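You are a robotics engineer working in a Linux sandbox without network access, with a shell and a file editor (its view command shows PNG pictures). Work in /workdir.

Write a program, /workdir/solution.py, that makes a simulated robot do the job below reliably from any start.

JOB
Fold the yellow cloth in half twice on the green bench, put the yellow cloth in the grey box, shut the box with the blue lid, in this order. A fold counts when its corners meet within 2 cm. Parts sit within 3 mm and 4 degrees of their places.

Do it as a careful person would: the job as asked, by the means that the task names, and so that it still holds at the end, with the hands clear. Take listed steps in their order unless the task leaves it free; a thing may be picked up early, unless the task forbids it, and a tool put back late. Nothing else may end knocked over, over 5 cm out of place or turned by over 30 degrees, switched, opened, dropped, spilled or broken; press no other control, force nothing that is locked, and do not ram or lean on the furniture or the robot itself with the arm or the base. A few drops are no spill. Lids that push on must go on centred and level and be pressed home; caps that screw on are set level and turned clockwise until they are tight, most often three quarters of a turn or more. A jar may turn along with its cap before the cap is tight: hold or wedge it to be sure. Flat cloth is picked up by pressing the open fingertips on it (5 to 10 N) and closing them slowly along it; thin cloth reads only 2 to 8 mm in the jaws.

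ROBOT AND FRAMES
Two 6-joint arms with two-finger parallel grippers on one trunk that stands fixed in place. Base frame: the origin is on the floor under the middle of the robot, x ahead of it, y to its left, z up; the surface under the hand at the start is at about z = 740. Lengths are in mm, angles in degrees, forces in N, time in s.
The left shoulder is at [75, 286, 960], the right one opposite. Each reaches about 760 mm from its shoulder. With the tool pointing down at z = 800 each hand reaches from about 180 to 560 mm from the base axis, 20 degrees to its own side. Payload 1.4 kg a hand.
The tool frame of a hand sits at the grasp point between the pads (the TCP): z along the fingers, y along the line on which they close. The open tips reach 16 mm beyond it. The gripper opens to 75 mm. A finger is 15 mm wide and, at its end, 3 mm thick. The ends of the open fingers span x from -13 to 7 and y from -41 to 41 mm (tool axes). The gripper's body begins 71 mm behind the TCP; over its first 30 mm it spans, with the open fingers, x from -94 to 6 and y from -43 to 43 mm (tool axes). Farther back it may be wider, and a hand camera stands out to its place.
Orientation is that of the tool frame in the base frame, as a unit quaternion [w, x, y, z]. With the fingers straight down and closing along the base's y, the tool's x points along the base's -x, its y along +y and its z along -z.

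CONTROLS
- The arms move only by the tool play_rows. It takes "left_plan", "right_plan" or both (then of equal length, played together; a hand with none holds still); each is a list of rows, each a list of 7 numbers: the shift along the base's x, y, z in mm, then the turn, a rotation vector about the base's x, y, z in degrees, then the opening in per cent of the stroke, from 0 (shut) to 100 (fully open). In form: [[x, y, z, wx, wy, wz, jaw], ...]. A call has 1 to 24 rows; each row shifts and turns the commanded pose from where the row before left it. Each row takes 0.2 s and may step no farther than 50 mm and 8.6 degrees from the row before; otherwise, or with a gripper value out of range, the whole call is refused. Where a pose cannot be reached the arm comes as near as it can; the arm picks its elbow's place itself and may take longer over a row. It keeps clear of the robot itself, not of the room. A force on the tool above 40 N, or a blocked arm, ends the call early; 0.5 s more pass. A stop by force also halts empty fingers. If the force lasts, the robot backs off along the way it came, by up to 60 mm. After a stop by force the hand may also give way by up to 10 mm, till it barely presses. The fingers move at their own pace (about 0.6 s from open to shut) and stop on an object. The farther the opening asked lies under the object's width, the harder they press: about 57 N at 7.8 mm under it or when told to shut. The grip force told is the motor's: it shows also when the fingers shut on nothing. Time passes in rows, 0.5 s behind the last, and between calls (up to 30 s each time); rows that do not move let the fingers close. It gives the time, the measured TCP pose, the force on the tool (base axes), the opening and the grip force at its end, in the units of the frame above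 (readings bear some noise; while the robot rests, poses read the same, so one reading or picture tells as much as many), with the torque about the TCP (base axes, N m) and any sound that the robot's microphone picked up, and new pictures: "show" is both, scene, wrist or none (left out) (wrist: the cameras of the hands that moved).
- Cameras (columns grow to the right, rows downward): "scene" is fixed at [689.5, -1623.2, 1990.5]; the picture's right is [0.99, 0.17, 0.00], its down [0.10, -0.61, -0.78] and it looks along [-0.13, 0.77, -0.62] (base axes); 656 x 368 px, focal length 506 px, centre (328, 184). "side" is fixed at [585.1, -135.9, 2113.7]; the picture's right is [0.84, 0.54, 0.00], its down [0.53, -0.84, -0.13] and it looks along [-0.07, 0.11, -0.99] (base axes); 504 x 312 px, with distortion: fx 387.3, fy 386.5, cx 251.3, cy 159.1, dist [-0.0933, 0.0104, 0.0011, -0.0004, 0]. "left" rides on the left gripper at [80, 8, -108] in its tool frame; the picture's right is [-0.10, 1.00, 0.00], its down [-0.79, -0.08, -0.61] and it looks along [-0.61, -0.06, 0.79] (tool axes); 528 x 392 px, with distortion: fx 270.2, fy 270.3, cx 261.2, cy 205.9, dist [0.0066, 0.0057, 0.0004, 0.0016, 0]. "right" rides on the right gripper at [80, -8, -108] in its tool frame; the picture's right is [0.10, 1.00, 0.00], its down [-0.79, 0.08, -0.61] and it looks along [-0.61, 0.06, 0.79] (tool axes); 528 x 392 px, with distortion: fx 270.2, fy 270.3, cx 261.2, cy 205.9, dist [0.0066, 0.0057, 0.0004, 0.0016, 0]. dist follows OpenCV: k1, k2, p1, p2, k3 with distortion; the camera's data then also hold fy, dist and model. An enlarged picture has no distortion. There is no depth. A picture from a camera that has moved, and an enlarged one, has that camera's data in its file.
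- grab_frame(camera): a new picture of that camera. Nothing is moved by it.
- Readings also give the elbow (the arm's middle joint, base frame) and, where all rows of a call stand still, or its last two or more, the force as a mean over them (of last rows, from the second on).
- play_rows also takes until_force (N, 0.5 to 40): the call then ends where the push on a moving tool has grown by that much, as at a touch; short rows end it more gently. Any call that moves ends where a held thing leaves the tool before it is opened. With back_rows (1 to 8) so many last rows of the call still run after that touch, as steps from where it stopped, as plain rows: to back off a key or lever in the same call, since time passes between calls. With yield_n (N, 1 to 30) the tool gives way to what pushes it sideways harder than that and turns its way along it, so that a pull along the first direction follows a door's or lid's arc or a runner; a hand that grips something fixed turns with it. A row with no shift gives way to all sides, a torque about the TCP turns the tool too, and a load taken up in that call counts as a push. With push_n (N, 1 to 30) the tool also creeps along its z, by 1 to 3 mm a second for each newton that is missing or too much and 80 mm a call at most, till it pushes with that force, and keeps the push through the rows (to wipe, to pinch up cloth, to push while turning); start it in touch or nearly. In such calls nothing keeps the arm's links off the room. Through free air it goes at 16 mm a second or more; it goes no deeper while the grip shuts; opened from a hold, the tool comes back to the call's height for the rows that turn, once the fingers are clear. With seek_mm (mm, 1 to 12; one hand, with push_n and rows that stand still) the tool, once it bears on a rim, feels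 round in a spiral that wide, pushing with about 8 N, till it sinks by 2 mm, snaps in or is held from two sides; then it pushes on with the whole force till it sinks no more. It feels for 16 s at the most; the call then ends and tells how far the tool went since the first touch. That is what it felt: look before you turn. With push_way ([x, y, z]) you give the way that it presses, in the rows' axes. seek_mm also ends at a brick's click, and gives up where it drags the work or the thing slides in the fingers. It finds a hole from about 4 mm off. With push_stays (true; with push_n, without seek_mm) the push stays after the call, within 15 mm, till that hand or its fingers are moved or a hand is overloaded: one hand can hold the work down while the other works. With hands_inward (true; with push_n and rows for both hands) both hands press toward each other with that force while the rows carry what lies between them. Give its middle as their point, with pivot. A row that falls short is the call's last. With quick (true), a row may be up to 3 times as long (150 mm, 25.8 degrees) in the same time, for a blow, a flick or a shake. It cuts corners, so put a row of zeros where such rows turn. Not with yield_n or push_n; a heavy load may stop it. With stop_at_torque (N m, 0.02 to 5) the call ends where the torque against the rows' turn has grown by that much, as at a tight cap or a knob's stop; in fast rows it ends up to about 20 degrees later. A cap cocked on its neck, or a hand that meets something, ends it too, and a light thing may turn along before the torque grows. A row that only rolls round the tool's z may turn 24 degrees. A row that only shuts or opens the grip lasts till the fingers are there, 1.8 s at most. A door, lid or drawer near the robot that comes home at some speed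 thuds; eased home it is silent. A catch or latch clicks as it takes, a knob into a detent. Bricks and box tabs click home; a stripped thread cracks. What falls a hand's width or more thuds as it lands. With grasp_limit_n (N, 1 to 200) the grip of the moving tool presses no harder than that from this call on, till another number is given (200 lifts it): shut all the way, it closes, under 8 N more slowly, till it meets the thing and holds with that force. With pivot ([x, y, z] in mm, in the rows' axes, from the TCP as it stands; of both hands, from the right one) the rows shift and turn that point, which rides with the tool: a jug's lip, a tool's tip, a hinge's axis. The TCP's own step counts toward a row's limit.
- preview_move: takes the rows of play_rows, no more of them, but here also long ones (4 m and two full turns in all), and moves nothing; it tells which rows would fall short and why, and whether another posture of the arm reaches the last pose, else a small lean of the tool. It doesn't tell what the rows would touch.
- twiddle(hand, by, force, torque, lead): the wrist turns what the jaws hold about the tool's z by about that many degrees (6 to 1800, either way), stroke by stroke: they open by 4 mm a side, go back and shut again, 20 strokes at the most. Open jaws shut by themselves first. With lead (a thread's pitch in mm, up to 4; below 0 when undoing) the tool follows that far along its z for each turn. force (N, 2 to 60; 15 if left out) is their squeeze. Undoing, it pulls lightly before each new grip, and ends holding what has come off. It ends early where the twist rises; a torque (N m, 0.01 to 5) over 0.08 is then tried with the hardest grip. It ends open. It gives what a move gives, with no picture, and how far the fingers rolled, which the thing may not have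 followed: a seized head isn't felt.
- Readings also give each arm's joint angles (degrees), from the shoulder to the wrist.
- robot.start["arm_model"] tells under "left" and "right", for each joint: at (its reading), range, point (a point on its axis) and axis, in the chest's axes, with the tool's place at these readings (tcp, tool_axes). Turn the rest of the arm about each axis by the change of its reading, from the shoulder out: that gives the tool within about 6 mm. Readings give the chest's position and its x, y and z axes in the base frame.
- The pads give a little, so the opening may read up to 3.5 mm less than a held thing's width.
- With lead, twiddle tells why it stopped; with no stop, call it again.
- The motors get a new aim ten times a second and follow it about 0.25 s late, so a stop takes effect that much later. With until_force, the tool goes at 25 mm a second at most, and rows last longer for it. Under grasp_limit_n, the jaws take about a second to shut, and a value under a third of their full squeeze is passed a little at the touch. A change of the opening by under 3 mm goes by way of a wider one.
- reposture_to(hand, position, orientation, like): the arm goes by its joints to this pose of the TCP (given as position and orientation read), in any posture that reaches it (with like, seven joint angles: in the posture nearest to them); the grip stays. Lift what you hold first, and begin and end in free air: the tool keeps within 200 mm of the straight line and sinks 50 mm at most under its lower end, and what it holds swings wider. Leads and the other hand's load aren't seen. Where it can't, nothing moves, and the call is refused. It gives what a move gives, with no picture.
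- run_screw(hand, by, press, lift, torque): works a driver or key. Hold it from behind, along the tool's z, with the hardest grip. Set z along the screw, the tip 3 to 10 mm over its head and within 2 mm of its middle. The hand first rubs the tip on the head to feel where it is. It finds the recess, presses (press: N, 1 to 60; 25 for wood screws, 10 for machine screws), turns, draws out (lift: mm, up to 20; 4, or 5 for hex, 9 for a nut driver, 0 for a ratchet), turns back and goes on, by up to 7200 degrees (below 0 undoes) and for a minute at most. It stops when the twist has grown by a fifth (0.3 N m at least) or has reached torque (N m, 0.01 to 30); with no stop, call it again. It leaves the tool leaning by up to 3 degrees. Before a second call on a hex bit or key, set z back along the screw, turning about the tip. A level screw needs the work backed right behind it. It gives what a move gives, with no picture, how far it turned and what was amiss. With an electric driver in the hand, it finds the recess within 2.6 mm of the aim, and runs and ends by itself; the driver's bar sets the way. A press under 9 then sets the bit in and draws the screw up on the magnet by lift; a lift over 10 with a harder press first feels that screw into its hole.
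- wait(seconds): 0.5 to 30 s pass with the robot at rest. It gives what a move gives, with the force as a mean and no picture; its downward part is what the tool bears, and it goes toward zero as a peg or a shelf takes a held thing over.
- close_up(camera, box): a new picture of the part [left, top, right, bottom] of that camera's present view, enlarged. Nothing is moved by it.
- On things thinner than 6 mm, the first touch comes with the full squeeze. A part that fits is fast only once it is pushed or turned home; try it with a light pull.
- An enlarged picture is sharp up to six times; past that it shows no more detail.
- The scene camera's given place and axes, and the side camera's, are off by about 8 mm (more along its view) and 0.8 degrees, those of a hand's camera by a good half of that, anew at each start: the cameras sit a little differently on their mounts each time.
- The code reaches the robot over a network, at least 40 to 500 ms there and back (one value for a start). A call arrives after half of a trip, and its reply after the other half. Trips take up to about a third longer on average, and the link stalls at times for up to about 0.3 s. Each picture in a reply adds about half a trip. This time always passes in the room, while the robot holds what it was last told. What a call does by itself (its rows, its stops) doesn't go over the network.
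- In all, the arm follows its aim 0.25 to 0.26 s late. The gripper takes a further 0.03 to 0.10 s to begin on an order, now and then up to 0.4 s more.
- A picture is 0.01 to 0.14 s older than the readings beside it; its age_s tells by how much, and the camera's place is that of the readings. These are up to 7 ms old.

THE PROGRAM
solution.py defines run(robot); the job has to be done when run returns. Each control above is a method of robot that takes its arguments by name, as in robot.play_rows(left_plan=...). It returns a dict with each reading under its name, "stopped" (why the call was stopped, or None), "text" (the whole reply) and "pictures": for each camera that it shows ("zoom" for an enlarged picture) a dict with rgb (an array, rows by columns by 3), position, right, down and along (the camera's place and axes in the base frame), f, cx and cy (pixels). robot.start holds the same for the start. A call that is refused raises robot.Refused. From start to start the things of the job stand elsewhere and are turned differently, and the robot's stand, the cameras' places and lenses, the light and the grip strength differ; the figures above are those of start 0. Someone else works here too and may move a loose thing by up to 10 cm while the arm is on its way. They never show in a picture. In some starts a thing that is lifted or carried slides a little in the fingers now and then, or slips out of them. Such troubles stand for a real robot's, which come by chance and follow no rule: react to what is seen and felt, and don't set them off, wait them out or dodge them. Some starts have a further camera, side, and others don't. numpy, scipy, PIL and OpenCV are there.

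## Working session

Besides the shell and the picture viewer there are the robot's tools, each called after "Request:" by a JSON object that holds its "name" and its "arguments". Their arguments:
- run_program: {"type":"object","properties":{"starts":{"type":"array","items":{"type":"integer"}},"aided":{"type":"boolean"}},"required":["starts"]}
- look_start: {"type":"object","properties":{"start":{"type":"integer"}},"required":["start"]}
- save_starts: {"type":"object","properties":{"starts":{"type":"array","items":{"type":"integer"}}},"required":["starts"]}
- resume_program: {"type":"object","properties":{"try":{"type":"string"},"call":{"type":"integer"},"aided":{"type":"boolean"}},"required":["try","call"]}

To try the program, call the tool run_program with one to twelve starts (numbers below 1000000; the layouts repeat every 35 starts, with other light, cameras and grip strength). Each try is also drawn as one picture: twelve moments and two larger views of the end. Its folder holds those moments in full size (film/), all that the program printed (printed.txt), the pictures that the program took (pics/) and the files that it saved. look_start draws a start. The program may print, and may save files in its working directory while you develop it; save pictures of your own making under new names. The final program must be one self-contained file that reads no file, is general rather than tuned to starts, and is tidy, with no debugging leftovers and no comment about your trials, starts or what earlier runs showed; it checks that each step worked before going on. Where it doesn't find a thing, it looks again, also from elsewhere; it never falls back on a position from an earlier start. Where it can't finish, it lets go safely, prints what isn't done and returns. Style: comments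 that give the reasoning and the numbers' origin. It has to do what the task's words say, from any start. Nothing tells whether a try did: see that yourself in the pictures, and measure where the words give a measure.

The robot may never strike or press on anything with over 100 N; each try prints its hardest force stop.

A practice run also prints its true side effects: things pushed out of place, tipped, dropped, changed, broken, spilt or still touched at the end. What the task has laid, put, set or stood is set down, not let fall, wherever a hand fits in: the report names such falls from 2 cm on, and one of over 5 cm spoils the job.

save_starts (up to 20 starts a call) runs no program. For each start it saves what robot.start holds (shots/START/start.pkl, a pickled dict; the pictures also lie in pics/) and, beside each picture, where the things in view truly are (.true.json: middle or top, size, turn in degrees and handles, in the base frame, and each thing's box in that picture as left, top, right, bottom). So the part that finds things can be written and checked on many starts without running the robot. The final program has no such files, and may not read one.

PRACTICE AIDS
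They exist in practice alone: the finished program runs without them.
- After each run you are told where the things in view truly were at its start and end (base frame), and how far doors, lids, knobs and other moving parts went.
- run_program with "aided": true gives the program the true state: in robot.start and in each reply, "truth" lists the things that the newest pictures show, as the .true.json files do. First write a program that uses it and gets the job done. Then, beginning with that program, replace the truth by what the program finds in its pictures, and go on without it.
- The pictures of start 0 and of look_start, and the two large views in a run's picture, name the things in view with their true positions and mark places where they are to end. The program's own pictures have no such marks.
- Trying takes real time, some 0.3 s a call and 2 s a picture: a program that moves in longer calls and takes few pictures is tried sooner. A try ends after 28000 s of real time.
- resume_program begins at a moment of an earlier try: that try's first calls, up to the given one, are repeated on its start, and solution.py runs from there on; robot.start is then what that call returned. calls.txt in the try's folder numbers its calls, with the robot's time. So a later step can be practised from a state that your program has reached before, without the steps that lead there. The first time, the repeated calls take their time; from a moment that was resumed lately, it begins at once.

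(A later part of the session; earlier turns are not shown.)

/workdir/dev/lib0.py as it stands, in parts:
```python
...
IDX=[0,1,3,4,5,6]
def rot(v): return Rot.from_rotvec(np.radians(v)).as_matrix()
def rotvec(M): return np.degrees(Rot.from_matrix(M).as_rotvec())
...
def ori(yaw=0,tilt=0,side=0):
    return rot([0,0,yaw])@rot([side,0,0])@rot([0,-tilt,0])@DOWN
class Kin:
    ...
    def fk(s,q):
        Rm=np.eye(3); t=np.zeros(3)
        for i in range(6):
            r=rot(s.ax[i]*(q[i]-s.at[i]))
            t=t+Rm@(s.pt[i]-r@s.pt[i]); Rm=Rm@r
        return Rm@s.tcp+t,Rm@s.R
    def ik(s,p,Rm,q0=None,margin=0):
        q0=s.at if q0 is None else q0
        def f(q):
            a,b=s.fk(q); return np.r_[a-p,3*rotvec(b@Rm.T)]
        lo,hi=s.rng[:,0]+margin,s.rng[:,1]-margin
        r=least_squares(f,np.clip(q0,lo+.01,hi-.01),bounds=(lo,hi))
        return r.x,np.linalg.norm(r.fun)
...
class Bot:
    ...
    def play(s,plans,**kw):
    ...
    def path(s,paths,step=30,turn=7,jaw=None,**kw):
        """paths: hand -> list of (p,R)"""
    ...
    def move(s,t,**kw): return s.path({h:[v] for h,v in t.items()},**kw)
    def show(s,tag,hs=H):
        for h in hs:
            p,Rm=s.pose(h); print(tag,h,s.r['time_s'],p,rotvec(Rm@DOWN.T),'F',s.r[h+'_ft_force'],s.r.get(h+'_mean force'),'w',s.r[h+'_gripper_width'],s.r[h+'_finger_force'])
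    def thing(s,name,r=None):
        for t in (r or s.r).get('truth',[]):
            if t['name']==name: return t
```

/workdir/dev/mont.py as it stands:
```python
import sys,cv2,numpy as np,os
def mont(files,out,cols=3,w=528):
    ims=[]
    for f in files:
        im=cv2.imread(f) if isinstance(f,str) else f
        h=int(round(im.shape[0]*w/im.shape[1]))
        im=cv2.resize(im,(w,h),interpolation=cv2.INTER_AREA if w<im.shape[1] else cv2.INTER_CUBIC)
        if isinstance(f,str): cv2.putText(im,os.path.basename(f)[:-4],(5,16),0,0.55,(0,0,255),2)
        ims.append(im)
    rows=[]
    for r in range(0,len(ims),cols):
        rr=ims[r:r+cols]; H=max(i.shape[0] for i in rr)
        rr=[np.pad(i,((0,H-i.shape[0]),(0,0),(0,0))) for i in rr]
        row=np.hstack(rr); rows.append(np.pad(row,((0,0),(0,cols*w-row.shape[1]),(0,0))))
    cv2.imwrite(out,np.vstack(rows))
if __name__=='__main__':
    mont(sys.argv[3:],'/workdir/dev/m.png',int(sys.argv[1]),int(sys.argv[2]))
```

View /workdir/dev/m.png

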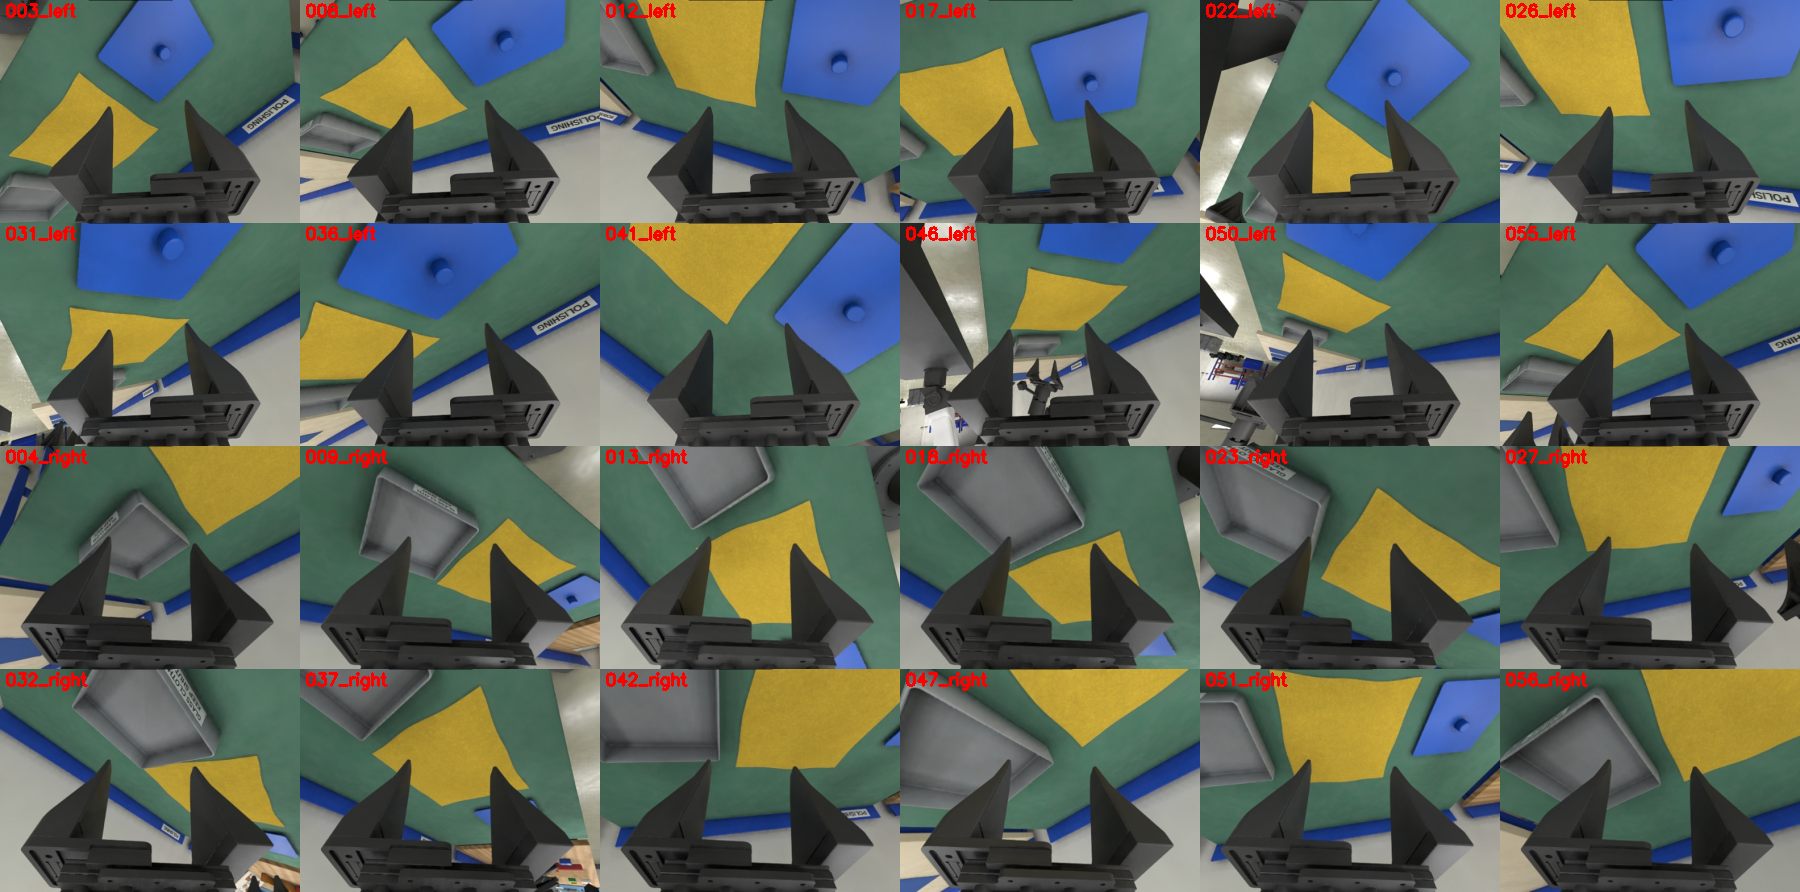

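```bash
cd /workdir; cat > dev/an_cal.py <<'E'
import sys; sys.path.insert(0,'/workdir/dev')
from lib0 import *
from scipy import ndimage as ndi
def masks(rgb):
    hsv=cv2.cvtColor(cv2.GaussianBlur(rgb,(0,0),0.7),cv2.COLOR_RGB2HSV).astype(int); h,s,v=hsv[...,0]*2,hsv[...,1],hsv[...,2]
    return (h>30)&(h<70)&(s>140)&(v>50),(h>105)&(h<185)&(s>45)&(v>30),(h>205)&(h<250)&(s>90)&(v>40)
def outline(rgb,step=6):
    y,g,_=masks(rgb)
    lab,n=ndi.label(y); 
    if n==0: return np.zeros((0,2))
    sz=np.bincount(lab.ravel())[1:]; y=np.isin(lab,1+np.where(sz>300)[0])
    f=rgb.astype(np.float32); L=f[...,0]+0.5*f[...,1]-0.5*f[...,2]
    sm=cv2.GaussianBlur(y.astype(np.float32),(0,0),2); gy,gx=np.gradient(sm)
    out=[]
    for c in cv2.findContours(y.astype(np.uint8),cv2.RETR_EXTERNAL,cv2.CHAIN_APPROX_NONE)[0]:
        for u,v in c[::step,0]:
            if not(6<u<rgb.shape[1]-7 and 6<v<rgb.shape[0]-7): continue
            n=-np.array([gx[v,u],gy[v,u]]); n/=np.linalg.norm(n)+1e-9
            if not g[int(round(v+5*n[1])),int(round(u+5*n[0]))]: continue
            t=np.arange(-4,4.01,.25); pr=ndi.map_coordinates(L,[v+t*n[1],u+t*n[0]],order=1)
            a,b=pr[:4].mean(),pr[-4:].mean(); k=np.where(pr<(a+b)/2)[0]
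            if len(k)==0 or k[0]==0: continue
            k=k[0]; tt=t[k-1]+.25*(pr[k-1]-(a+b)/2)/(pr[k-1]-pr[k])
            out.append([u+tt*n[0],v+tt*n[1]])
    return np.array(out).reshape(-1,2)
def norm_pts(p,uv,off=0.5):
    K=np.array([[p['f'],0,p['cx']],[0,p.get('fy',p['f']),p['cy']],[0,0,1]])
    d=p.get('dist'); xy=cv2.undistortPoints((uv+off).reshape(-1,1,2).astype(float),K,None if d is None else np.array(d,float)).reshape(-1,2)
    return np.c_[xy,np.ones(len(xy))]
NS=6
def curve_dist(P,C,A):
    best=np.full(len(P),1e9); res=np.zeros(len(P)); nn=np.zeros((len(P),2))
    for k in range(4):
        a,b=C[k],C[(k+1)%4]; e=b-a; L=np.linalg.norm(e); e=e/L; n=np.array([e[1],-e[0]])
        t=(P-a)@e/L; tc=np.clip(t,0,1); d=(P-a)@n-np.sin(np.pi*np.outer(tc,np.arange(1,NS+1)))@A[k]
        sc=np.hypot(d,(t-tc)*L); m=sc<best; best[m]=sc[m]; res[m]=d[m]; nn[m]=n
    return res,nn
def plane_res(o,D,C,A,f,z=741.5):
    s=(z-o[2])/D[:,2]; P=o+D*s[:,None]
    d,n=curve_dist(P[:,:2],C,A)
    u=D/np.linalg.norm(D,axis=1)[:,None]; along=np.abs((u[:,:2]*n).sum(1))
    k=np.abs(u[:,2])/np.sqrt(u[:,2]**2+along**2)
    return d*k*f/np.abs(s)
if __name__=='__main__':
    recs=pickle.load(open(sys.argv[1]+'/recs.pkl','rb')); st=recs[0]; off=float(sys.argv[2])
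    C0=np.array([t for t in st['truth'] if t['name']=='yellow cloth'][0]['corners'])[:,:2]
    kin={h:Kin(st,h) for h in H}; obs=[]
    for r in recs:
        for h in H:
            p=r['pictures'][h]; uv=outline(p['rgb'])
            if len(uv)<20: continue
            q=np.array(r[h+'_joint angles'])[IDX]; qq=r[h+'_orientation']; Rt=Rot.from_quat([*qq[1:],qq[0]]).as_matrix()
            Rc=Rot.from_matrix(np.c_[p['right'],p['down'],p['along']]).as_matrix()
            obs.append(dict(h=h,q=q,n=norm_pts(p,uv,off),pos=p['position'],Rc=Rc,Rt=Rt,tcp=np.array(r[h+'_position'])))
    def cam(o,dq,m):
        k=kin[o['h']]; p0,R0=k.fk(o['q']); p1,R1=k.fk(o['q']+dq); dR=R1@R0.T
        pos=p1+dR@(o['pos']-p0)+R1@m[:3]; return pos,R1@rot(m[3:])@R1.T@dR@o['Rc'],p1-p0,rotvec(dR)
    def unpack(x): return x[:8].reshape(4,2),x[8:8+4*NS].reshape(4,NS),dict(zip(H,x[32:44].reshape(2,6))),dict(zip(H,x[44:56].reshape(2,6)))
    def f(x,E=None):
        C,A,dq,m=unpack(x); out=[(C-C0).ravel()*10,A.ravel()/5,x[32:44]/3]+[m[h]/[4,4,4,.5,.5,.5] for h in H]
        for i,o in enumerate(obs):
            pos,Rc,_,_=cam(o,dq[o['h']]+(0 if E is None else E[i]),m[o['h']]); out.append(plane_res(pos,o['n']@Rc.T,C,A,270)/3)
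        return np.concatenate(out)
    x=np.r_[C0.ravel(),np.zeros(48)]
    print('initial',np.median(np.abs(f(x)[56:]))*3)
    x=least_squares(f,x,loss='soft_l1',max_nfev=30).x
    C,A,dq,m=unpack(x); np.set_printoptions(precision=2)
    print('final px',np.median(np.abs(f(x)[56:]))*3,np.std(f(x)[56:])*3); print(A); print(dq); print(m)
    for h in H:
      for o in obs:
        if o['h']!=h: continue
        def g(e):
            pos,Rc,_,_=cam(o,dq[h]+e,m[h]); return np.r_[plane_res(pos,o['n']@Rc.T,C,A,270)/.5,e/.5]
        r=least_squares(g,np.zeros(6),loss='soft_l1'); _,_,dp,dr=cam(o,dq[h]+r.x,m[h]); _,_,dp0,dr0=cam(o,dq[h],m[h])
        print(h[0],len(o['n']),np.round(o['q']).astype(int),r.x,'%.2f'%np.median(np.abs(r.fun[:-6]*.5)),np.round(dp,1),np.round(dr,1),np.round(dp-dp0,1))
E
time python3 dev/an_cal.py runs/004_start1 0.5
```

```text
initial 6.00542933354408
final px 3.1015406492641677 4.364478488952136
[[ 5.02  1.47 -0.69  1.92  1.74  0.55]
 [-3.09 -1.64 -1.12  0.28  0.69 -0.36]
 [ 0.68  0.08  1.73  0.72  2.79  0.69]
 [ 3.68 -0.44 -2.48  1.01  0.11  0.38]]
{'left': array([-1.25, -3.55,  1.89,  1.2 , -1.12, -0.85]), 'right': array([ 0.  , -1.84, -0.09, -0.  ,  0.69, -0.4 ])}
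{'left': array([ 4.61,  2.08, -3.92,  0.86,  1.09,  1.36]), 'right': array([ 2.26, -1.86, -0.36,  0.  , -2.  , -1.03])}
l 42 [-22   6 103  71  91 -21] [-1.06  0.4  -0.   -2.    0.12  0.13] 0.17 [-8.4  5.   5. ] [-0.1 -2.3  1.6] [ 5.6  7.7 -2.8]
l 73 [ 33  12  92  70 109  -6] [ 0.11 -0.22 -0.07 -0.64  0.31  0.51] 1.83 [-8.4 10.2 10.5] [-1.3 -0.7  0.7] [ 2.4 -1.6  1.3]
l 81 [ 29  -6 117  47  95   1] [ 0.22 -1.14  0.15  0.18  0.15  0.61] 0.40 [-12.    9.4   9.5] [-1.3 -0.7  0.4] [-1.7 -0.3  4.2]
l 76 [19  9 95 57 78 27] [-0.61  1.41  0.14 -1.55 -0.28  0.5 ] 0.15 [-4.   9.4  3.4] [-1.3 -0.1  1.1] [ 7.5  0.3 -7.2]
l 82 [23 16 95 66 92 14] [-0.44 -0.04  0.1  -0.19  0.02  0.64] 0.96 [-9.5 10.4 10.8] [-1.2 -0.1  1.4] [ 1.2  1.6 -0.3]
l 26 [ 20  27  81  81  92 -29] [-0.36 -0.48 -0.37 -0.37  0.55  0.47] 0.20 [-7.  10.2 16.6] [-1.1 -1.4  1.3] [3.7 2.1 3.4]
l 79 [16 40 60 74 80 11] [-0.64  2.7   0.31 -3.02 -0.64  0.12] 0.19 [ 2.9  9.1 -2.5] [-1.8 -0.2  1. ] [ 11.8  -0.2 -20.3]
l 77 [ 16   0 132  19  82 -43] [-0.32 -0.02  0.09 -0.67 -0.4   0.23] 0.93 [-7.2  7.   7.5] [-1.3 -0.9  0.3] [ 2.1 -0.1  0.7]
l 68 [ 16   0 131  17  96 -24] [ 0.26  0.43 -0.66  0.17 -0.36  0.11] 1.11 [-7.7  4.3  7.3] [-0.9 -0.2 -0.4] [ 2.1 -3.2  0.9]
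l 60 [11 56 34 86 72 52] [-0.71  3.33  0.03 -1.92 -1.04 -0.14] 0.32 [ 1.5 11.  -3.1] [-2.   1.   0.9] [  8.3   1.9 -24.9]
l 79 [ 13 -20 127  48  68 -51] [-1.32 -3.03  1.04  0.66 -0.44  0.54] 0.21 [-17.1  10.2   7.4] [-1.7 -1.6  1.7] [-5.9  5.2  4.9]
l 80 [ -4  27  80  70  56 -60] [-1.43  0.49  0.14 -0.58  0.24 -0.15] 0.34 [-8.8 14.7 11.3] [-0.7 -1.1  1.8] [ 2.4 10.3 -4. ]
l 85 [ 35   3 117  40  99  -1] [ 0.45 -0.37 -0.12 -0.06  0.15  0.38] 1.01 [-8.5  8.1  9.9] [-1.1 -0.4  0. ] [-0.2 -2.6  2.5]
l 100 [ 21  34  87  46  86 -40] [-0.26 -0.18  0.18 -0.25  0.56  0.31] 0.47 [-5.7 12.7 16.2] [-0.6 -0.6  0.8] [1.2 3.1 0.6]
l 120 [ 9 48 71 69 68  7] [-0.16 -0.09  0.23 -0.59  0.95  0.17] 5.25 [-3.6 10.1 17.4] [-0.4 -1.1  0.8] [ 1.8  3.3 -1.9]
l 57 [ 41  17  99  60 102 -10] [ 0.16 -0.17 -0.16 -0.12 -0.09 -0.  ] 1.09 [-6.9 10.1 11.9] [-1.3  0.2  0.1] [ 0.4 -1.8  1.4]
l 92 [ 28  10  85  64  87 -27] [ 0.36 -0.17 -0.72  0.06  0.43  0.53] 0.61 [-10.2   9.4  14.6] [-1.1 -0.9  0.3] [ 1.1 -2.   4.7]
l 61 [-10  -9 113  69  61 -44] [-3.45 -1.15  0.32  1.07 -0.37 -1.93] 0.19 [-17.3  11.9   7.6] [-0.8 -1.8  2.1] [-4.5 12.   2.4]
l 74 [ 28  16  89  68  78 -10] [-0.64 -0.04 -0.11 -0.03  0.07  0.38] 0.93 [-7.3 12.7 12.4] [-1.2 -0.2  1.3] [2.3 2.8 0.7]
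l 89 [ 24  44  57  81  97 -24] [-0.07  0.14 -0.01 -0.71  0.19  0.64] 0.72 [-5.3  9.7 15.8] [-1.3 -0.6  1.1] [ 2.7 -0.5 -1.3]
l 61 [-28  -8 127  55  56 -50] [-3.97 -0.36  1.82 -0.53 -1.06 -2.55] 0.20 [-17.1   7.   -0.5] [-0.9 -2.3  2.3] [-6.8 10.2 -5.8]
l 86 [ 26  30  89  43  92 -10] [ 0.45 -1.25  2.22 -1.3   0.87  1.09] 0.34 [-12.   11.2  13.6] [-0.6 -0.6  0.9] [-5.1  0.6 -1.3]
l 85 [ 38  12 114  31 111   6] [ 0.36 -0.4  -0.12  0.56 -0.53  0.09] 1.01 [-9.5  9.2 11.3] [-1.1  0.6 -0.4] [-2.8 -2.6  1.9]
r 83 [ 0 18 89 74 90 -1] [-0.53  0.12  0.13  0.05  0.5  -0.05] 0.69 [-0.5 -6.6  8.5] [-1.2 -1.6 -0.1] [-0.8 -4.3 -1. ]
r 50 [  4 -19 132  48  92  52] [-0.48 -0.44 -0.09  0.02 -0.12 -0.12] 0.21 [ 2.  -3.8  9.3] [-0.5 -2.5 -0.2] [ 0.8 -1.7  2.2]
r 67 [-15   1 110  66  82 -39] [-0.84 -0.29 -0.04  0.13  1.18 -0.69] 0.31 [-1.8 -9.7  9.5] [-2.5 -1.7  0.1] [-2.1 -7.3  1.6]
r 76 [ 28  13 104  60 110 -25] [-0.02  0.3   0.09 -0.17 -0.48  0.9 ] 0.66 [1.1 0.3 7.5] [ 0.7 -1.7 -0.5] [-0.9  1.5 -2.7]
r 71 [  4   5 118  48  92 -44] [ 0.21  0.1   0.21 -0.33  1.07  0.51] 0.38 [ 2.5 -3.8  9. ] [-1.6 -2.1 -0.2] [-0.  -1.7 -0.6]
r 93 [ 26   6 123  43 105   8] [ 0.28 -0.02  0.26  0.12 -0.01  0.2 ] 1.36 [ 1.5 -0.1  7.8] [ 0.1 -1.7  0.4] [-2.2  0.6 -1. ]
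r 79 [19 18 86 61 79 24] [ 0.48  1.55 -0.59 -0.33  0.05  0.8 ] 0.16 [3.3 2.6 4.7] [-0.2 -1.4 -0.1] [ 2.7  4.7 -6.5]
r 59 [-16 -18 144  22  76 -56] [-0.71 -0.75  0.2   0.2  -0.06 -0.54] 0.43 [ 0.3 -6.  10.9] [-1.7 -2.1 -0.3] [-1.7 -3.2  1.9]
r 92 [ 16  -2 119  49  86 -30] [ 0.27  0.82 -0.17 -0.22  0.34  0.08] 0.98 [ 3.4 -0.9  6.2] [-0.6 -1.8  0.3] [ 1.3  0.8 -2.7]
r 72 [  2  17 100  48  79   3] [ 0.3   0.54 -0.41  0.46  0.76  0.35] 0.27 [ 1.6 -2.2  9.2] [-1.3 -1.4 -0.1] [-0.2 -0.  -1.8]
r 52 [  6  15 113  28  92  55] [ 0.1  -0.05  0.12  0.13  0.07  0.16] 0.14 [ 2.  -1.4 11.5] [-0.6 -1.8  0. ] [-1.1  0.5 -0.5]
r 118 [27  9 89 70 84 32] [-0.37  1.17 -0.66  0.38 -1.01  0.12] 0.83 [ 1.3 -0.9  7.1] [ 0.7 -0.8 -0. ] [ 1.5  1.7 -2.5]
r 59 [  4  18 100  54  87  38] [-0.13  0.44  0.03 -0.02 -0.1   0.12] 0.22 [ 1.8 -2.5  7.9] [-0.5 -1.5  0.1] [-0.2 -0.4 -2.5]
r 46 [ 11  27  82  78  96 -49] [-0.58  0.25  0.11 -0.03  0.52  0.19] 2.00 [ 1.5 -6.7  9.6] [-0.9 -1.8 -0.2] [-0.1 -4.9 -1.3]
r 87 [11 29 71 79 81 25] [ 0.13  1.71 -0.74 -0.24  0.31  0.63] 0.18 [ 4.4 -1.   3. ] [-0.7 -1.3 -0.1] [ 4.3  1.3 -7.7]
r 117 [ 43  -3 138  24 117  23] [ 3.03 -0.75 -0.35  2.87  1.54  3.85] 0.33 [-7.6  6.7 12.4] [ 0.6 -1.9 -0.6] [-11.3   6.2   3.2]
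r 101 [ 19  19 102  48  80 -45] [ 2.29  0.85 -1.18  1.    2.66  1.85] 0.42 [ 1.   6.4 11.7] [-2.4 -2.   0.2] [-2.3  7.6  0.1]
r 70 [ 17  27  92  67  92 -41] [-0.14  0.36  0.03 -0.3  -0.04 -0.05] 0.44 [ 4.  -1.9  8.2] [-0.1 -1.9  0.4] [ 0.9 -0.5 -2.3]
r 66 [-15  42  71  68  64 -47] [-0.03  0.93  0.08 -0.68  1.49 -0.46] 0.33 [ 2.7 -7.9  4.2] [-2.6 -1.3  0.8] [ 0.2 -4.9 -8.1]
r 85 [  6  16  85  76  93 -12] [-0.2   0.15  0.04 -0.16  0.59  0.19] 0.56 [ 0.3 -4.9  9.2] [-1.1 -2.  -0.1] [ 0.7 -2.6 -0.8]
r 60 [ 19  11 112  39 112  24] [-0.01  0.36 -0.2  -0.1  -0.06  0.72] 0.30 [ 3.6 -0.5 10.3] [ 0.2 -2.  -0.5] [ 1.2  1.  -1.1]
r 70 [23 40 67 67 97 -9] [ 1.94  0.81  0.16 -0.04  2.12  2.69] 0.34 [-1.9  7.9  8.2] [-1.8 -2.3 -0.6] [-4.6  9.2 -5.5]
r 59 [ 23  20 104  55 108  45] [-0.    0.63  0.01 -0.23 -0.39  1.17] 0.19 [3.4 0.9 6.6] [ 0.4 -1.7 -0.7] [ 0.1  1.9 -3.8]
real	1m4.466s
user	1m5.954s
sys	0m0.399s
```

```bash
cd /workdir; python3 - <<'E'
s=open('dev/an_cal.py').read()
s=s.replace("x=least_squares(f,x,loss='soft_l1',max_nfev=30).x","x=gn(f,x,56,[10,5,3,2,1,1,.5,.5,.3,.3,.3])")
s=s.replace("if __name__","""def gn(f,x,nprior,scales):
    for sc in scales:
        r=f(x); J=np.array([(f(x+1e-3*e)-r)/1e-3 for e in np.eye(len(x))]).T
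        w=1/(1+(r/sc)**2); w[:nprior]=1
        x=x-np.linalg.solve(J.T@(J*w[:,None]),J.T@(w*r))
    return x
if __name__""")
s=s.replace("""r=least_squares(g,np.zeros(6),loss='soft_l1');""","""import types; xx=gn(g,np.zeros(6),6,[10,5,3,2,2]); r=types.SimpleNamespace(x=xx,fun=g(xx));""").replace("np.r_[plane_res(pos,o['n']@Rc.T,C,A,270)/.5,e/.5]","np.r_[e/.5,plane_res(pos,o['n']@Rc.T,C,A,270)/.5]").replace("r.fun[:-6]","r.fun[6:]")
open('dev/an_cal.py','w').write(s)
E
time python3 dev/an_cal.py runs/004_start1 0.5
```

```text
initial 6.00542933354408
final px 0.43546413471739587 0.8937547874927724
[[  8.38  -0.57  -0.95   0.63   1.55   0.21]
 [ -4.51  -0.56  -1.32   0.55   0.69   0.11]
 [-14.64  -0.71  -2.61   0.24   0.33   0.08]
 [  0.4   -0.74  -2.94   0.9   -0.17   0.19]]
{'left': array([-0.38,  0.32,  0.18, -0.75, -0.97, -0.23]), 'right': array([ 0.9 , -0.38,  0.23, -2.27,  1.36, -0.01])}
{'left': array([  9.79,   2.55, -11.07,   0.27,   0.14,  -0.05]), 'right': array([-2.52, -3.02, -0.4 , -0.22, -1.17,  0.11])}
l 42 [-22   6 103  71  91 -21] [-0.41 -0.44  0.12  0.07 -0.08 -0.48] 0.12 [ 1.   1.5 -1.4] [-0.8 -0.9  0.1] [-1.5  1.5  1.4]
l 73 [ 33  12  92  70 109  -6] [-0.06 -0.17  0.22  0.05 -0.09  0.41] 0.14 [ 0.4 -1.1 -3.7] [-1.   0.4  0.5] [-1.2  0.5 -0.2]
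l 81 [ 29  -6 117  47  95   1] [ 0.38 -0.26  0.36 -0.19  0.19  0.46] 0.12 [ 0.1 -2.8 -2.5] [-0.9  0.1 -0.1] [-1.5 -1.1 -0.5]
l 76 [19  9 95 57 78 27] [ 0.01  0.04  0.17 -0.26 -0.08  0.04] 0.14 [ 2.4 -1.3 -2.3] [-1.  -0.  -0.1] [ 0.2 -0.4 -0.8]
l 82 [23 16 95 66 92 14] [-0.15 -0.29  0.25 -0.02 -0.1   0.29] 0.13 [ 1.1 -0.7 -2.1] [-1.1  0.1  0.5] [-0.7  0.7  0.5]
l 26 [ 20  27  81  81  92 -29] [ 0.05 -0.21 -0.07  0.03 -0.07 -0.03] 0.09 [ 1.8 -1.7 -2.3] [-1.2 -0.1  0.2] [ 0.1 -0.5  1.3]
l 79 [16 40 60 74 80 11] [-0.08  0.18  0.21 -0.33 -0.18 -0.12] 0.13 [ 3.  -0.4 -4.7] [-1.1  0.1 -0. ] [ 0.5  0.  -2.1]
l 77 [ 16   0 132  19  82 -43] [ 0.25 -0.28  0.35 -0.3   0.29  0.19] 0.14 [ 0.6 -1.5 -1.5] [-0.7 -0.3 -0.2] [-0.8 -0.6  0.1]
l 68 [ 16   0 131  17  96 -24] [ 0.03 -0.15  0.19 -0.13 -0.03  0.04] 0.11 [ 0.9 -1.  -2. ] [-0.8 -0.1 -0.3] [-0.5 -0.2 -0. ]
l 60 [11 56 34 86 72 52] [-0.2  -0.15  0.14  0.32 -0.34 -0.22] 0.21 [ 1.5  1.4 -0.8] [-1.3  0.2  0.1] [-1.3  1.1  1.2]
l 79 [ 13 -20 127  48  68 -51] [ 0.38 -0.63  0.37 -0.14  0.4   0.24] 0.10 [ 0.7 -1.9 -0.4] [-0.7 -0.5 -0.2] [-1.4 -0.3  0.5]
l 80 [ -4  27  80  70  56 -60] [ 0.34 -0.32  0.23 -0.28  0.32  0.15] 0.13 [ 2.6 -1.3 -1.2] [-0.6 -0.7 -0.1] [-0.1 -1.5  0.7]
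l 85 [ 35   3 117  40  99  -1] [ 0.19 -0.18  0.34 -0.22  0.13  0.5 ] 0.13 [ 0.1 -1.9 -2.9] [-0.9  0.2  0.2] [-1.1 -0.5 -0.5]
l 100 [ 21  34  87  46  86 -40] [ 0.19 -0.28  0.49 -0.32  0.23  0.18] 0.16 [ 0.5 -0.9 -3.1] [-0.8 -0.1 -0. ] [-1.2 -0.5 -0.1]
l 120 [ 9 48 71 69 68  7] [ 0.13 -0.3   0.52 -0.76  0.09  0.13] 0.18 [ 2.5 -1.  -3.1] [-1.  -0.7  0.3] [ 0.6 -0.9 -0.6]
l 57 [ 41  17  99  60 102 -10] [-0.15 -0.22  0.2   0.05 -0.22  0.25] 0.15 [ 0.3 -0.7 -3.1] [-1.   0.6  0.5] [-0.8  0.8  0.2]
l 92 [ 28  10  85  64  87 -27] [ 0.2  -0.21  0.3  -0.09  0.17  0.27] 0.15 [ 1.1 -2.  -2.6] [-0.8  0.1 -0.1] [-1.3 -0.4 -0.2]
l 61 [-10  -9 113  69  61 -44] [ 0.26 -0.62  0.2  -0.05  0.36  0.22] 0.13 [ 1.8 -0.9  0. ] [-0.5 -0.8  0. ] [-1.2 -0.3  1.1]
l 74 [ 28  16  89  68  78 -10] [ 0.03 -0.33  0.38 -0.19  0.17  0.32] 0.15 [ 1.3 -1.  -2.1] [-0.9  0.   0.3] [-0.8  0.5  0.2]
l 89 [ 24  44  57  81  97 -24] [ 0.11 -0.09  0.23 -0.16 -0.07  0.18] 0.17 [ 1.3 -1.6 -4.4] [-1.1  0.2  0.2] [-0.6 -0.9 -0.4]
l 61 [-28  -8 127  55  56 -50] [ 0.25 -0.63  0.18 -0.19  0.3   0.2 ] 0.12 [ 2.5 -0.1  0.3] [-0.2 -1.1  0. ] [-0.  -0.3  1.1]
l 86 [ 26  30  89  43  92 -10] [-0.16 -0.08  0.26 -0.14 -0.07  0.05] 0.15 [ 1.4  0.6 -3.5] [-0.9  0.2  0. ] [-0.2  1.2 -0.6]
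l 85 [ 38  12 114  31 111   6] [-0.21 -0.03  0.21 -0.16 -0.13  0.28] 0.17 [ 1.1 -0.  -3.8] [-1.   0.4  0.2] [-0.   1.  -0.9]
r 83 [ 0 18 89 74 90 -1] [-0.41  0.05  0.08 -0.12 -0.36 -0.6 ] 0.18 [ 8.7 -0.7 -1.2] [-1.  -2.4  1.1] [ 0.1 -1.6 -0.6]
r 50 [  4 -19 132  48  92  52] [-0.49 -0.27 -0.05 -0.09 -0.42 -0.38] 0.16 [ 8.9 -0.5  3.5] [-0.8 -2.9  0.4] [ 0.7 -1.   1.6]
r 67 [-15   1 110  66  82 -39] [-0.25 -0.28  0.3  -0.3  -0.18 -0.49] 0.15 [ 8.4 -3.   0. ] [-1.9 -2.4  1. ] [-0.1 -0.9 -0.2]
r 76 [ 28  13 104  60 110 -25] [-0.    0.01  0.12 -0.01 -0.12  0.2 ] 0.11 [6.6 5.5 1. ] [ 0.1 -2.7  0.6] [-0.7  0.1 -0.7]
r 71 [  4   5 118  48  92 -44] [-0.04 -0.2   0.17 -0.21 -0.   -0.23] 0.15 [9.2 1.  2.5] [-1.2 -2.7  0.8] [ 0.2 -0.3  0.3]
r 93 [ 26   6 123  43 105   8] [-0.07 -0.35  0.31 -0.04 -0.17  0.14] 0.13 [6.8 4.1 1.6] [ 0.1 -2.8  0.5] [-1.2 -0.3  0.2]
r 79 [19 18 86 61 79 24] [ 0.1  -0.14  0.3  -0.13 -0.06 -0.14] 0.19 [5.7 5.  0.7] [-0.4 -2.7  0.8] [-1.1  0.4 -0.5]
r 59 [-16 -18 144  22  76 -56] [-0.08 -0.64  0.33 -0.18 -0.08 -0.18] 0.19 [ 7.3 -1.8  6.1] [-1.9 -2.5  0.3] [-0.4 -0.1  1.4]
r 92 [ 16  -2 119  49  86 -30] [ 0.22 -0.37  0.42 -0.35  0.2   0.21] 0.16 [7.5 3.5 2. ] [-0.6 -3.   0.5] [-0.7  0.5 -0.1]
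r 72 [  2  17 100  48  79   3] [-0.1  -0.2   0.16  0.12 -0.11 -0.33] 0.17 [7.1 1.6 1.9] [-1.2 -2.5  0.8] [-1.1 -0.7  0.4]
r 52 [  6  15 113  28  92  55] [-0.38 -0.3   0.17  0.16 -0.32 -0.12] 0.23 [6.9 1.2 4.7] [-0.7 -2.5  0.2] [-1.  -1.8  0.9]
r 118 [27  9 89 70 84 32] [ 0.11 -0.1   0.18 -0.18  0.13  0.1 ] 0.14 [6.3 5.  0.4] [-0.1 -2.9  0.6] [-0.2  0.3 -0.3]
r 59 [  4  18 100  54  87  38] [-0.36 -0.03  0.09 -0.03 -0.56 -0.49] 0.20 [7.8 1.2 0.6] [-0.7 -2.5  0.9] [-0.3 -0.9  0.1]
r 46 [ 11  27  82  78  96 -49] [ 0.03  0.1  -0.05 -0.24  0.22 -0.12] 0.08 [10.1  3.   0. ] [-1.  -2.9  1.2] [ 1.3 -0.2 -0.4]
r 87 [11 29 71 79 81 25] [-0.21 -0.08  0.35 -0.16 -0.09 -0.23] 0.16 [ 6.9  2.1 -1.8] [-0.8 -2.6  0.9] [-0.4 -1.4 -0.9]
r 117 [ 43  -3 138  24 117  23] [ 0.14 -0.35  0.15  0.2   0.04  0.2 ] 0.13 [4.8 6.2 4.6] [ 0.8 -2.7  0.3] [-1.1 -0.1  0.7]
r 101 [ 19  19 102  48  80 -45] [ 0.4  -0.03  0.13 -0.14  0.38  0.13] 0.20 [7.1 6.  2. ] [-0.8 -2.9  0.8] [-0.7  1.5 -0.3]
r 70 [ 17  27  92  67  92 -41] [ 0.23  0.15  0.09 -0.28  0.   -0.11] 0.17 [ 8.7  5.3 -1.3] [-0.6 -2.7  1.4] [ 0.3  1.4 -1.4]
r 66 [-15  42  71  68  64 -47] [-0.2   0.03  0.56 -0.53  0.02 -0.55] 0.17 [ 8.  -1.3 -3.2] [-2.  -2.2  1.2] [-0.6 -1.7 -2.7]
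r 85 [  6  16  85  76  93 -12] [-0.34 -0.03  0.19 -0.18 -0.28 -0.3 ] 0.15 [ 8.7  0.6 -0.2] [-0.8 -2.5  0.8] [ 0.1 -1.3 -0.8]
r 60 [ 19  11 112  39 112  24] [-0.33 -0.16  0.15 -0.01 -0.34  0.07] 0.21 [7.3 3.1 3.6] [-0.1 -2.6  0.2] [-0.4 -1.3 -0.1]
r 70 [23 40 67 67 97 -9] [-0.08  0.21  0.31 -0.17  0.02  0.31] 0.25 [ 6.7  5.4 -1. ] [-0.4 -2.5  0.4] [-0.7 -0.8 -2.9]
r 59 [ 23  20 104  55 108  45] [-0.58 -0.08  0.08  0.01 -0.74 -0.16] 0.13 [7.8 3.3 0.8] [ 0.4 -2.4  0.4] [-0.2 -1.5 -0.2]
real	0m43.314s
user	0m44.343s
sys	0m0.303s
```

```bash
cd /workdir; cat >> dev/lib0.py <<'E'
_LOG=open('log.txt','w') if __name__!='lib0' else None
def print(*a):
    import builtins; builtins.print(*a,file=_LOG,flush=True)
def proj(p,P):
    d=np.array(P,float)-p['position']; return np.array([p['cx']+p['f']*(d@p['right'])/(d@p['along']),p['cy']+p['f']*(d@p['down'])/(d@p['along'])])
def zoom(b,cam,P,mm,tag=''):
    p=b.fixed[cam]; c=proj(p,P); r=mm*p['f']/np.linalg.norm(np.array(P)-p['position']); h,w=p['rgb'].shape[:2]
    rr=b.robot.close_up(camera=cam,box=[int(max(0,c[0]-r)),int(max(0,c[1]-r*.6)),int(min(w,c[0]+r)),int(min(h,c[1]+r*.6))])
    b.n=getattr(b,'n',0)+1
    cv2.imwrite(f'z{b.n:02d}_{tag}.png',rr['pictures']['zoom']['rgb'][...,::-1])
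    t=b.thing('yellow cloth',rr)
    if t: print(tag,'cloth',t.get('corners'),t.get('top_z'))
    return rr
def save(b,tag):
    for k,p in b.r['pictures'].items():
        b.n=getattr(b,'n',0)+1; cv2.imwrite(f'z{b.n:02d}_{tag}_{k}.png',p['rgb'][...,::-1])
def corr(b,h,p,Rm):
    k=b.kin[h]; q,e=k.ik(np.array(p,float),Rm,np.array([0,30,100,40,90,0.]))
    if e>1: print('unreachable',h,p,e)
    return k.fk(q-b.dq[h])
E
cat > dev/e1.py <<'E'
def run(robot):
    b=Bot(robot); b.fixed=robot.start['pictures']
    b.dq={'left':np.array([-0.38,0.32,0.18,-0.75,-0.97,-0.23]),'right':np.array([0.9,-0.38,0.23,-2.27,1.36,0])}
    C=np.array(b.thing('yellow cloth')['corners']); c=C.mean(0)
    far={h:max(C,key=lambda p:p[0]+s*p[1]) for h,s in zip(H,(1,-1))}; near={h:max(C,key=lambda p:-p[0]+s*p[1]) for h,s in zip(H,(1,-1))}
    sg=dict(zip(H,(1,-1)))
    R0=ori(0,35); tip=R0@[3,0,16]
    G={h:far[h]+[-12,-sg[h]*28,0]-tip for h in H}
    b.move({h:corr(b,h,G[h]+[0,0,60],R0) for h in H},jaw=55); b.show('hover')
    b.move({h:corr(b,h,G[h]+[0,0,10],R0) for h in H},step=15,show='wrist'); b.show('low'); save(b,'low')
    b.play({h:[[0,0,0,0,0,0,55]]*8 for h in H},push_n=6,push_way=[0,0,-1],show='wrist'); b.show('press'); print(b.r['text'][-400:]); save(b,'press')
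    zoom(b,'scene',far['left'],120,'press')
    b.play({h:[[0,0,0,0,0,0,j] for j in list(np.linspace(50,0,10))+[0,0]] for h in H},push_n=6,push_way=[0,0,-1],show='wrist'); b.show('pinch'); save(b,'pinch')
    zoom(b,'scene',far['left'],120,'pinch')
    b.move({h:corr(b,h,G[h]+[-10,0,40],R0) for h in H},step=10,show='wrist'); b.show('lift'); save(b,'lift')
    zoom(b,'scene',far['left'],120,'lift')
    E={h:near[h]+[12,-sg[h]*28,0]-tip for h in H}
    def arc(h,t): return G[h]+(E[h]-G[h])*(1-np.cos(np.pi*t))/2+[0,0,110*np.sin(np.pi*t)+12*t]
    b.path({h:[corr(b,h,arc(h,t),R0) for t in np.linspace(.2,.5,4)] for h in H},step=15); b.show('mid')
    zoom(b,'scene',c,280,'mid')
    b.path({h:[corr(b,h,arc(h,t),R0) for t in np.linspace(.6,1,5)] for h in H},step=15,show='wrist'); b.show('end'); save(b,'end')
    zoom(b,'scene',c,280,'end')
    b.play({h:[[0,0,0,0,0,0,j] for j in [10,20,30,40,40]] for h in H},show='wrist'); save(b,'open')
    b.move({h:corr(b,h,E[h]+[0,0,120],ori(0,0)) for h in H},step=15,show='wrist'); save(b,'up')
    zoom(b,'scene',c,280,'up')
    b.move({h:([300,sg[h]*350,950],ori(0,0)) for h in H})
    zoom(b,'side',c,280,'away')
E
cat dev/lib0.py dev/e1.py > solution.py
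```

```text
(no output)
```

Request:
{"name": "run_program", "arguments": {"starts": [1], "aided": true}}

```text
start 1: the program ran to its end; ended at 37 s after 17 calls; force stops 0; side effects: none; picture: runs/005_start1/film.png
truly, at the start (base frame, mm): yellow cloth middle [479.0, -72.0, 741.0]; green bench top [599.0, -50.0, 740.0], turned -90.0 degrees; box top [450.0, -370.0, 744.0], turned -90.0 degrees; blue lid middle [436.0, 246.0, 758.0], turned 1.0 degrees; grey box middle [450.0, -370.0, 762.0], turned -90.0 degrees
truly, at the end (base frame, mm): yellow cloth middle [370.0, -67.0, 744.0]; green bench top [599.0, -50.0, 740.0], turned -90.0 degrees; box top [450.0, -370.0, 744.0], turned -90.0 degrees; blue lid middle [436.0, 246.0, 758.0], turned 1.0 degrees; grey box middle [450.0, -370.0, 762.0], turned -90.0 degrees
```

```bash
cd /workdir; d=$(ls -d runs/* | tail -1); cat $d/log.txt; python3 dev/mont.py 5 390 $d/z*.png
```

```text
hover left 4.2 [612.7  47.4 821.7] [  0.6 -35.2  -0.1] F [-8.3, 3.8, 0.0] None w 41.1 0.0
hover right 4.2 [ 589.7 -208.4  811.1] [  0.7 -32.   -0.5] F [-4.6, -1.6, 0.4] None w 40.9 0.0
low left 5.6 [612.3  43.3 770.1] [  0.8 -35.4   0.1] F [-1.1, 0.2, 0.2] None w 41.1 0.1
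low right 5.6 [ 595.7 -206.1  762.4] [  0.6 -33.   -0.3] F [-0.3, -0.7, 0.8] None w 40.9 0.0
press left 8.0 [616.4  41.1 758.6] [  0.3 -36.6   0.3] F [-2.2, 1.5, 2.8] [-3.18, 1.76, 2.45] w 41.1 0.6
press right 8.0 [ 601.4 -204.9  750.5] [  0.8 -34.6  -0.3] F [-2.2, -0.6, 3.5] [-1.78, -0.57, 3.14] w 40.9 0.0
[0.02, 0.04, -0.02]
right_gripper_width: 40.9
right_finger_force: 0.0
right_joint angles: [10.9, 55.6, 0.0, 80.6, 9.7, 95.6, 9.6]
right_elbow: [291.6, -254.0, 1109.0]
left joints allow a turn about the tool's z of: [140.0, -90.0]
right joints allow a turn about the tool's z of: [110.0, -130.0]
chest position: [0.1, -0.1, 960.1]
chest axes: [[1.0, 0.0, 0.0002], [0.0, 1.0, 0.0], [-0.0002, 0.0, 1.0]]
press cloth [[627.0, -227.0, 741.0], [637.0, 71.0, 741.0], [333.0, 90.0, 741.0], [323.0, -213.0, 741.0]] 743.0
pinch left 13.8 [632.6  31.3 757. ] [ -1.9 -40.6   1.1] F [-1.5, 0.0, 7.3] [-3.0, 1.28, 6.03] w 2.1 57.5
pinch right 13.8 [ 618.3 -199.7  748.8] [  1.8 -38.2  -0.5] F [-3.4, -0.9, 7.6] [-3.3, -0.38, 6.49] w 1.8 56.9
pinch cloth [[637.0, -197.0, 749.0], [652.0, 46.0, 741.0], [354.0, 89.0, 741.0], [345.0, -214.0, 741.0]] 758.0
lift left 16.1 [584.5  36.3 761.8] [ -0.3 -31.3  -1. ] F [8.0, -5.6, -1.7] None w 2.1 57.1
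lift right 16.1 [ 563.9 -199.9  754.6] [  1.9 -28.4   0.3] F [2.0, 2.9, -1.5] None w 1.8 56.7
lift cloth [[581.0, -195.0, 748.0], [601.0, 49.0, 741.0], [351.0, 88.0, 742.0], [344.0, -214.0, 741.0]] 765.0
mid left 20.2 [470.   49.5 874.7] [ -0.8 -34.2  -0.1] F [3.3, -7.2, 0.1] None w 1.9 57.2
mid right 20.2 [ 453.3 -190.7  869. ] [  2.8 -31.7   0.2] F [3.7, 4.5, -0.7] None w 1.8 57.5
mid cloth [[463.0, -222.0, 748.0], [489.0, 77.0, 758.0], [351.0, 89.0, 742.0], [344.0, -214.0, 741.0]] 875.0
end left 24.2 [339.7  57.2 787.9] [ -0.8 -36.    1.6] F [-1.0, -4.5, 2.8] None w 2.0 57.0
end right 24.2 [ 325.5 -183.5  786.8] [  0.8 -33.4  -1. ] F [0.1, 3.9, 1.0] None w 1.8 57.5
end cloth [[428.0, -217.0, 753.0], [450.0, 75.0, 752.0], [325.0, 85.0, 759.0], [305.0, -197.0, 774.0]] 794.0
up cloth [[435.0, -217.0, 743.0], [448.0, 75.0, 754.0], [328.0, 82.0, 741.0], [286.0, -207.0, 742.0]] 760.0
away cloth [[435.0, -217.0, 743.0], [448.0, 75.0, 754.0], [328.0, 82.0, 741.0], [286.0, -207.0, 742.0]] 760.0
```

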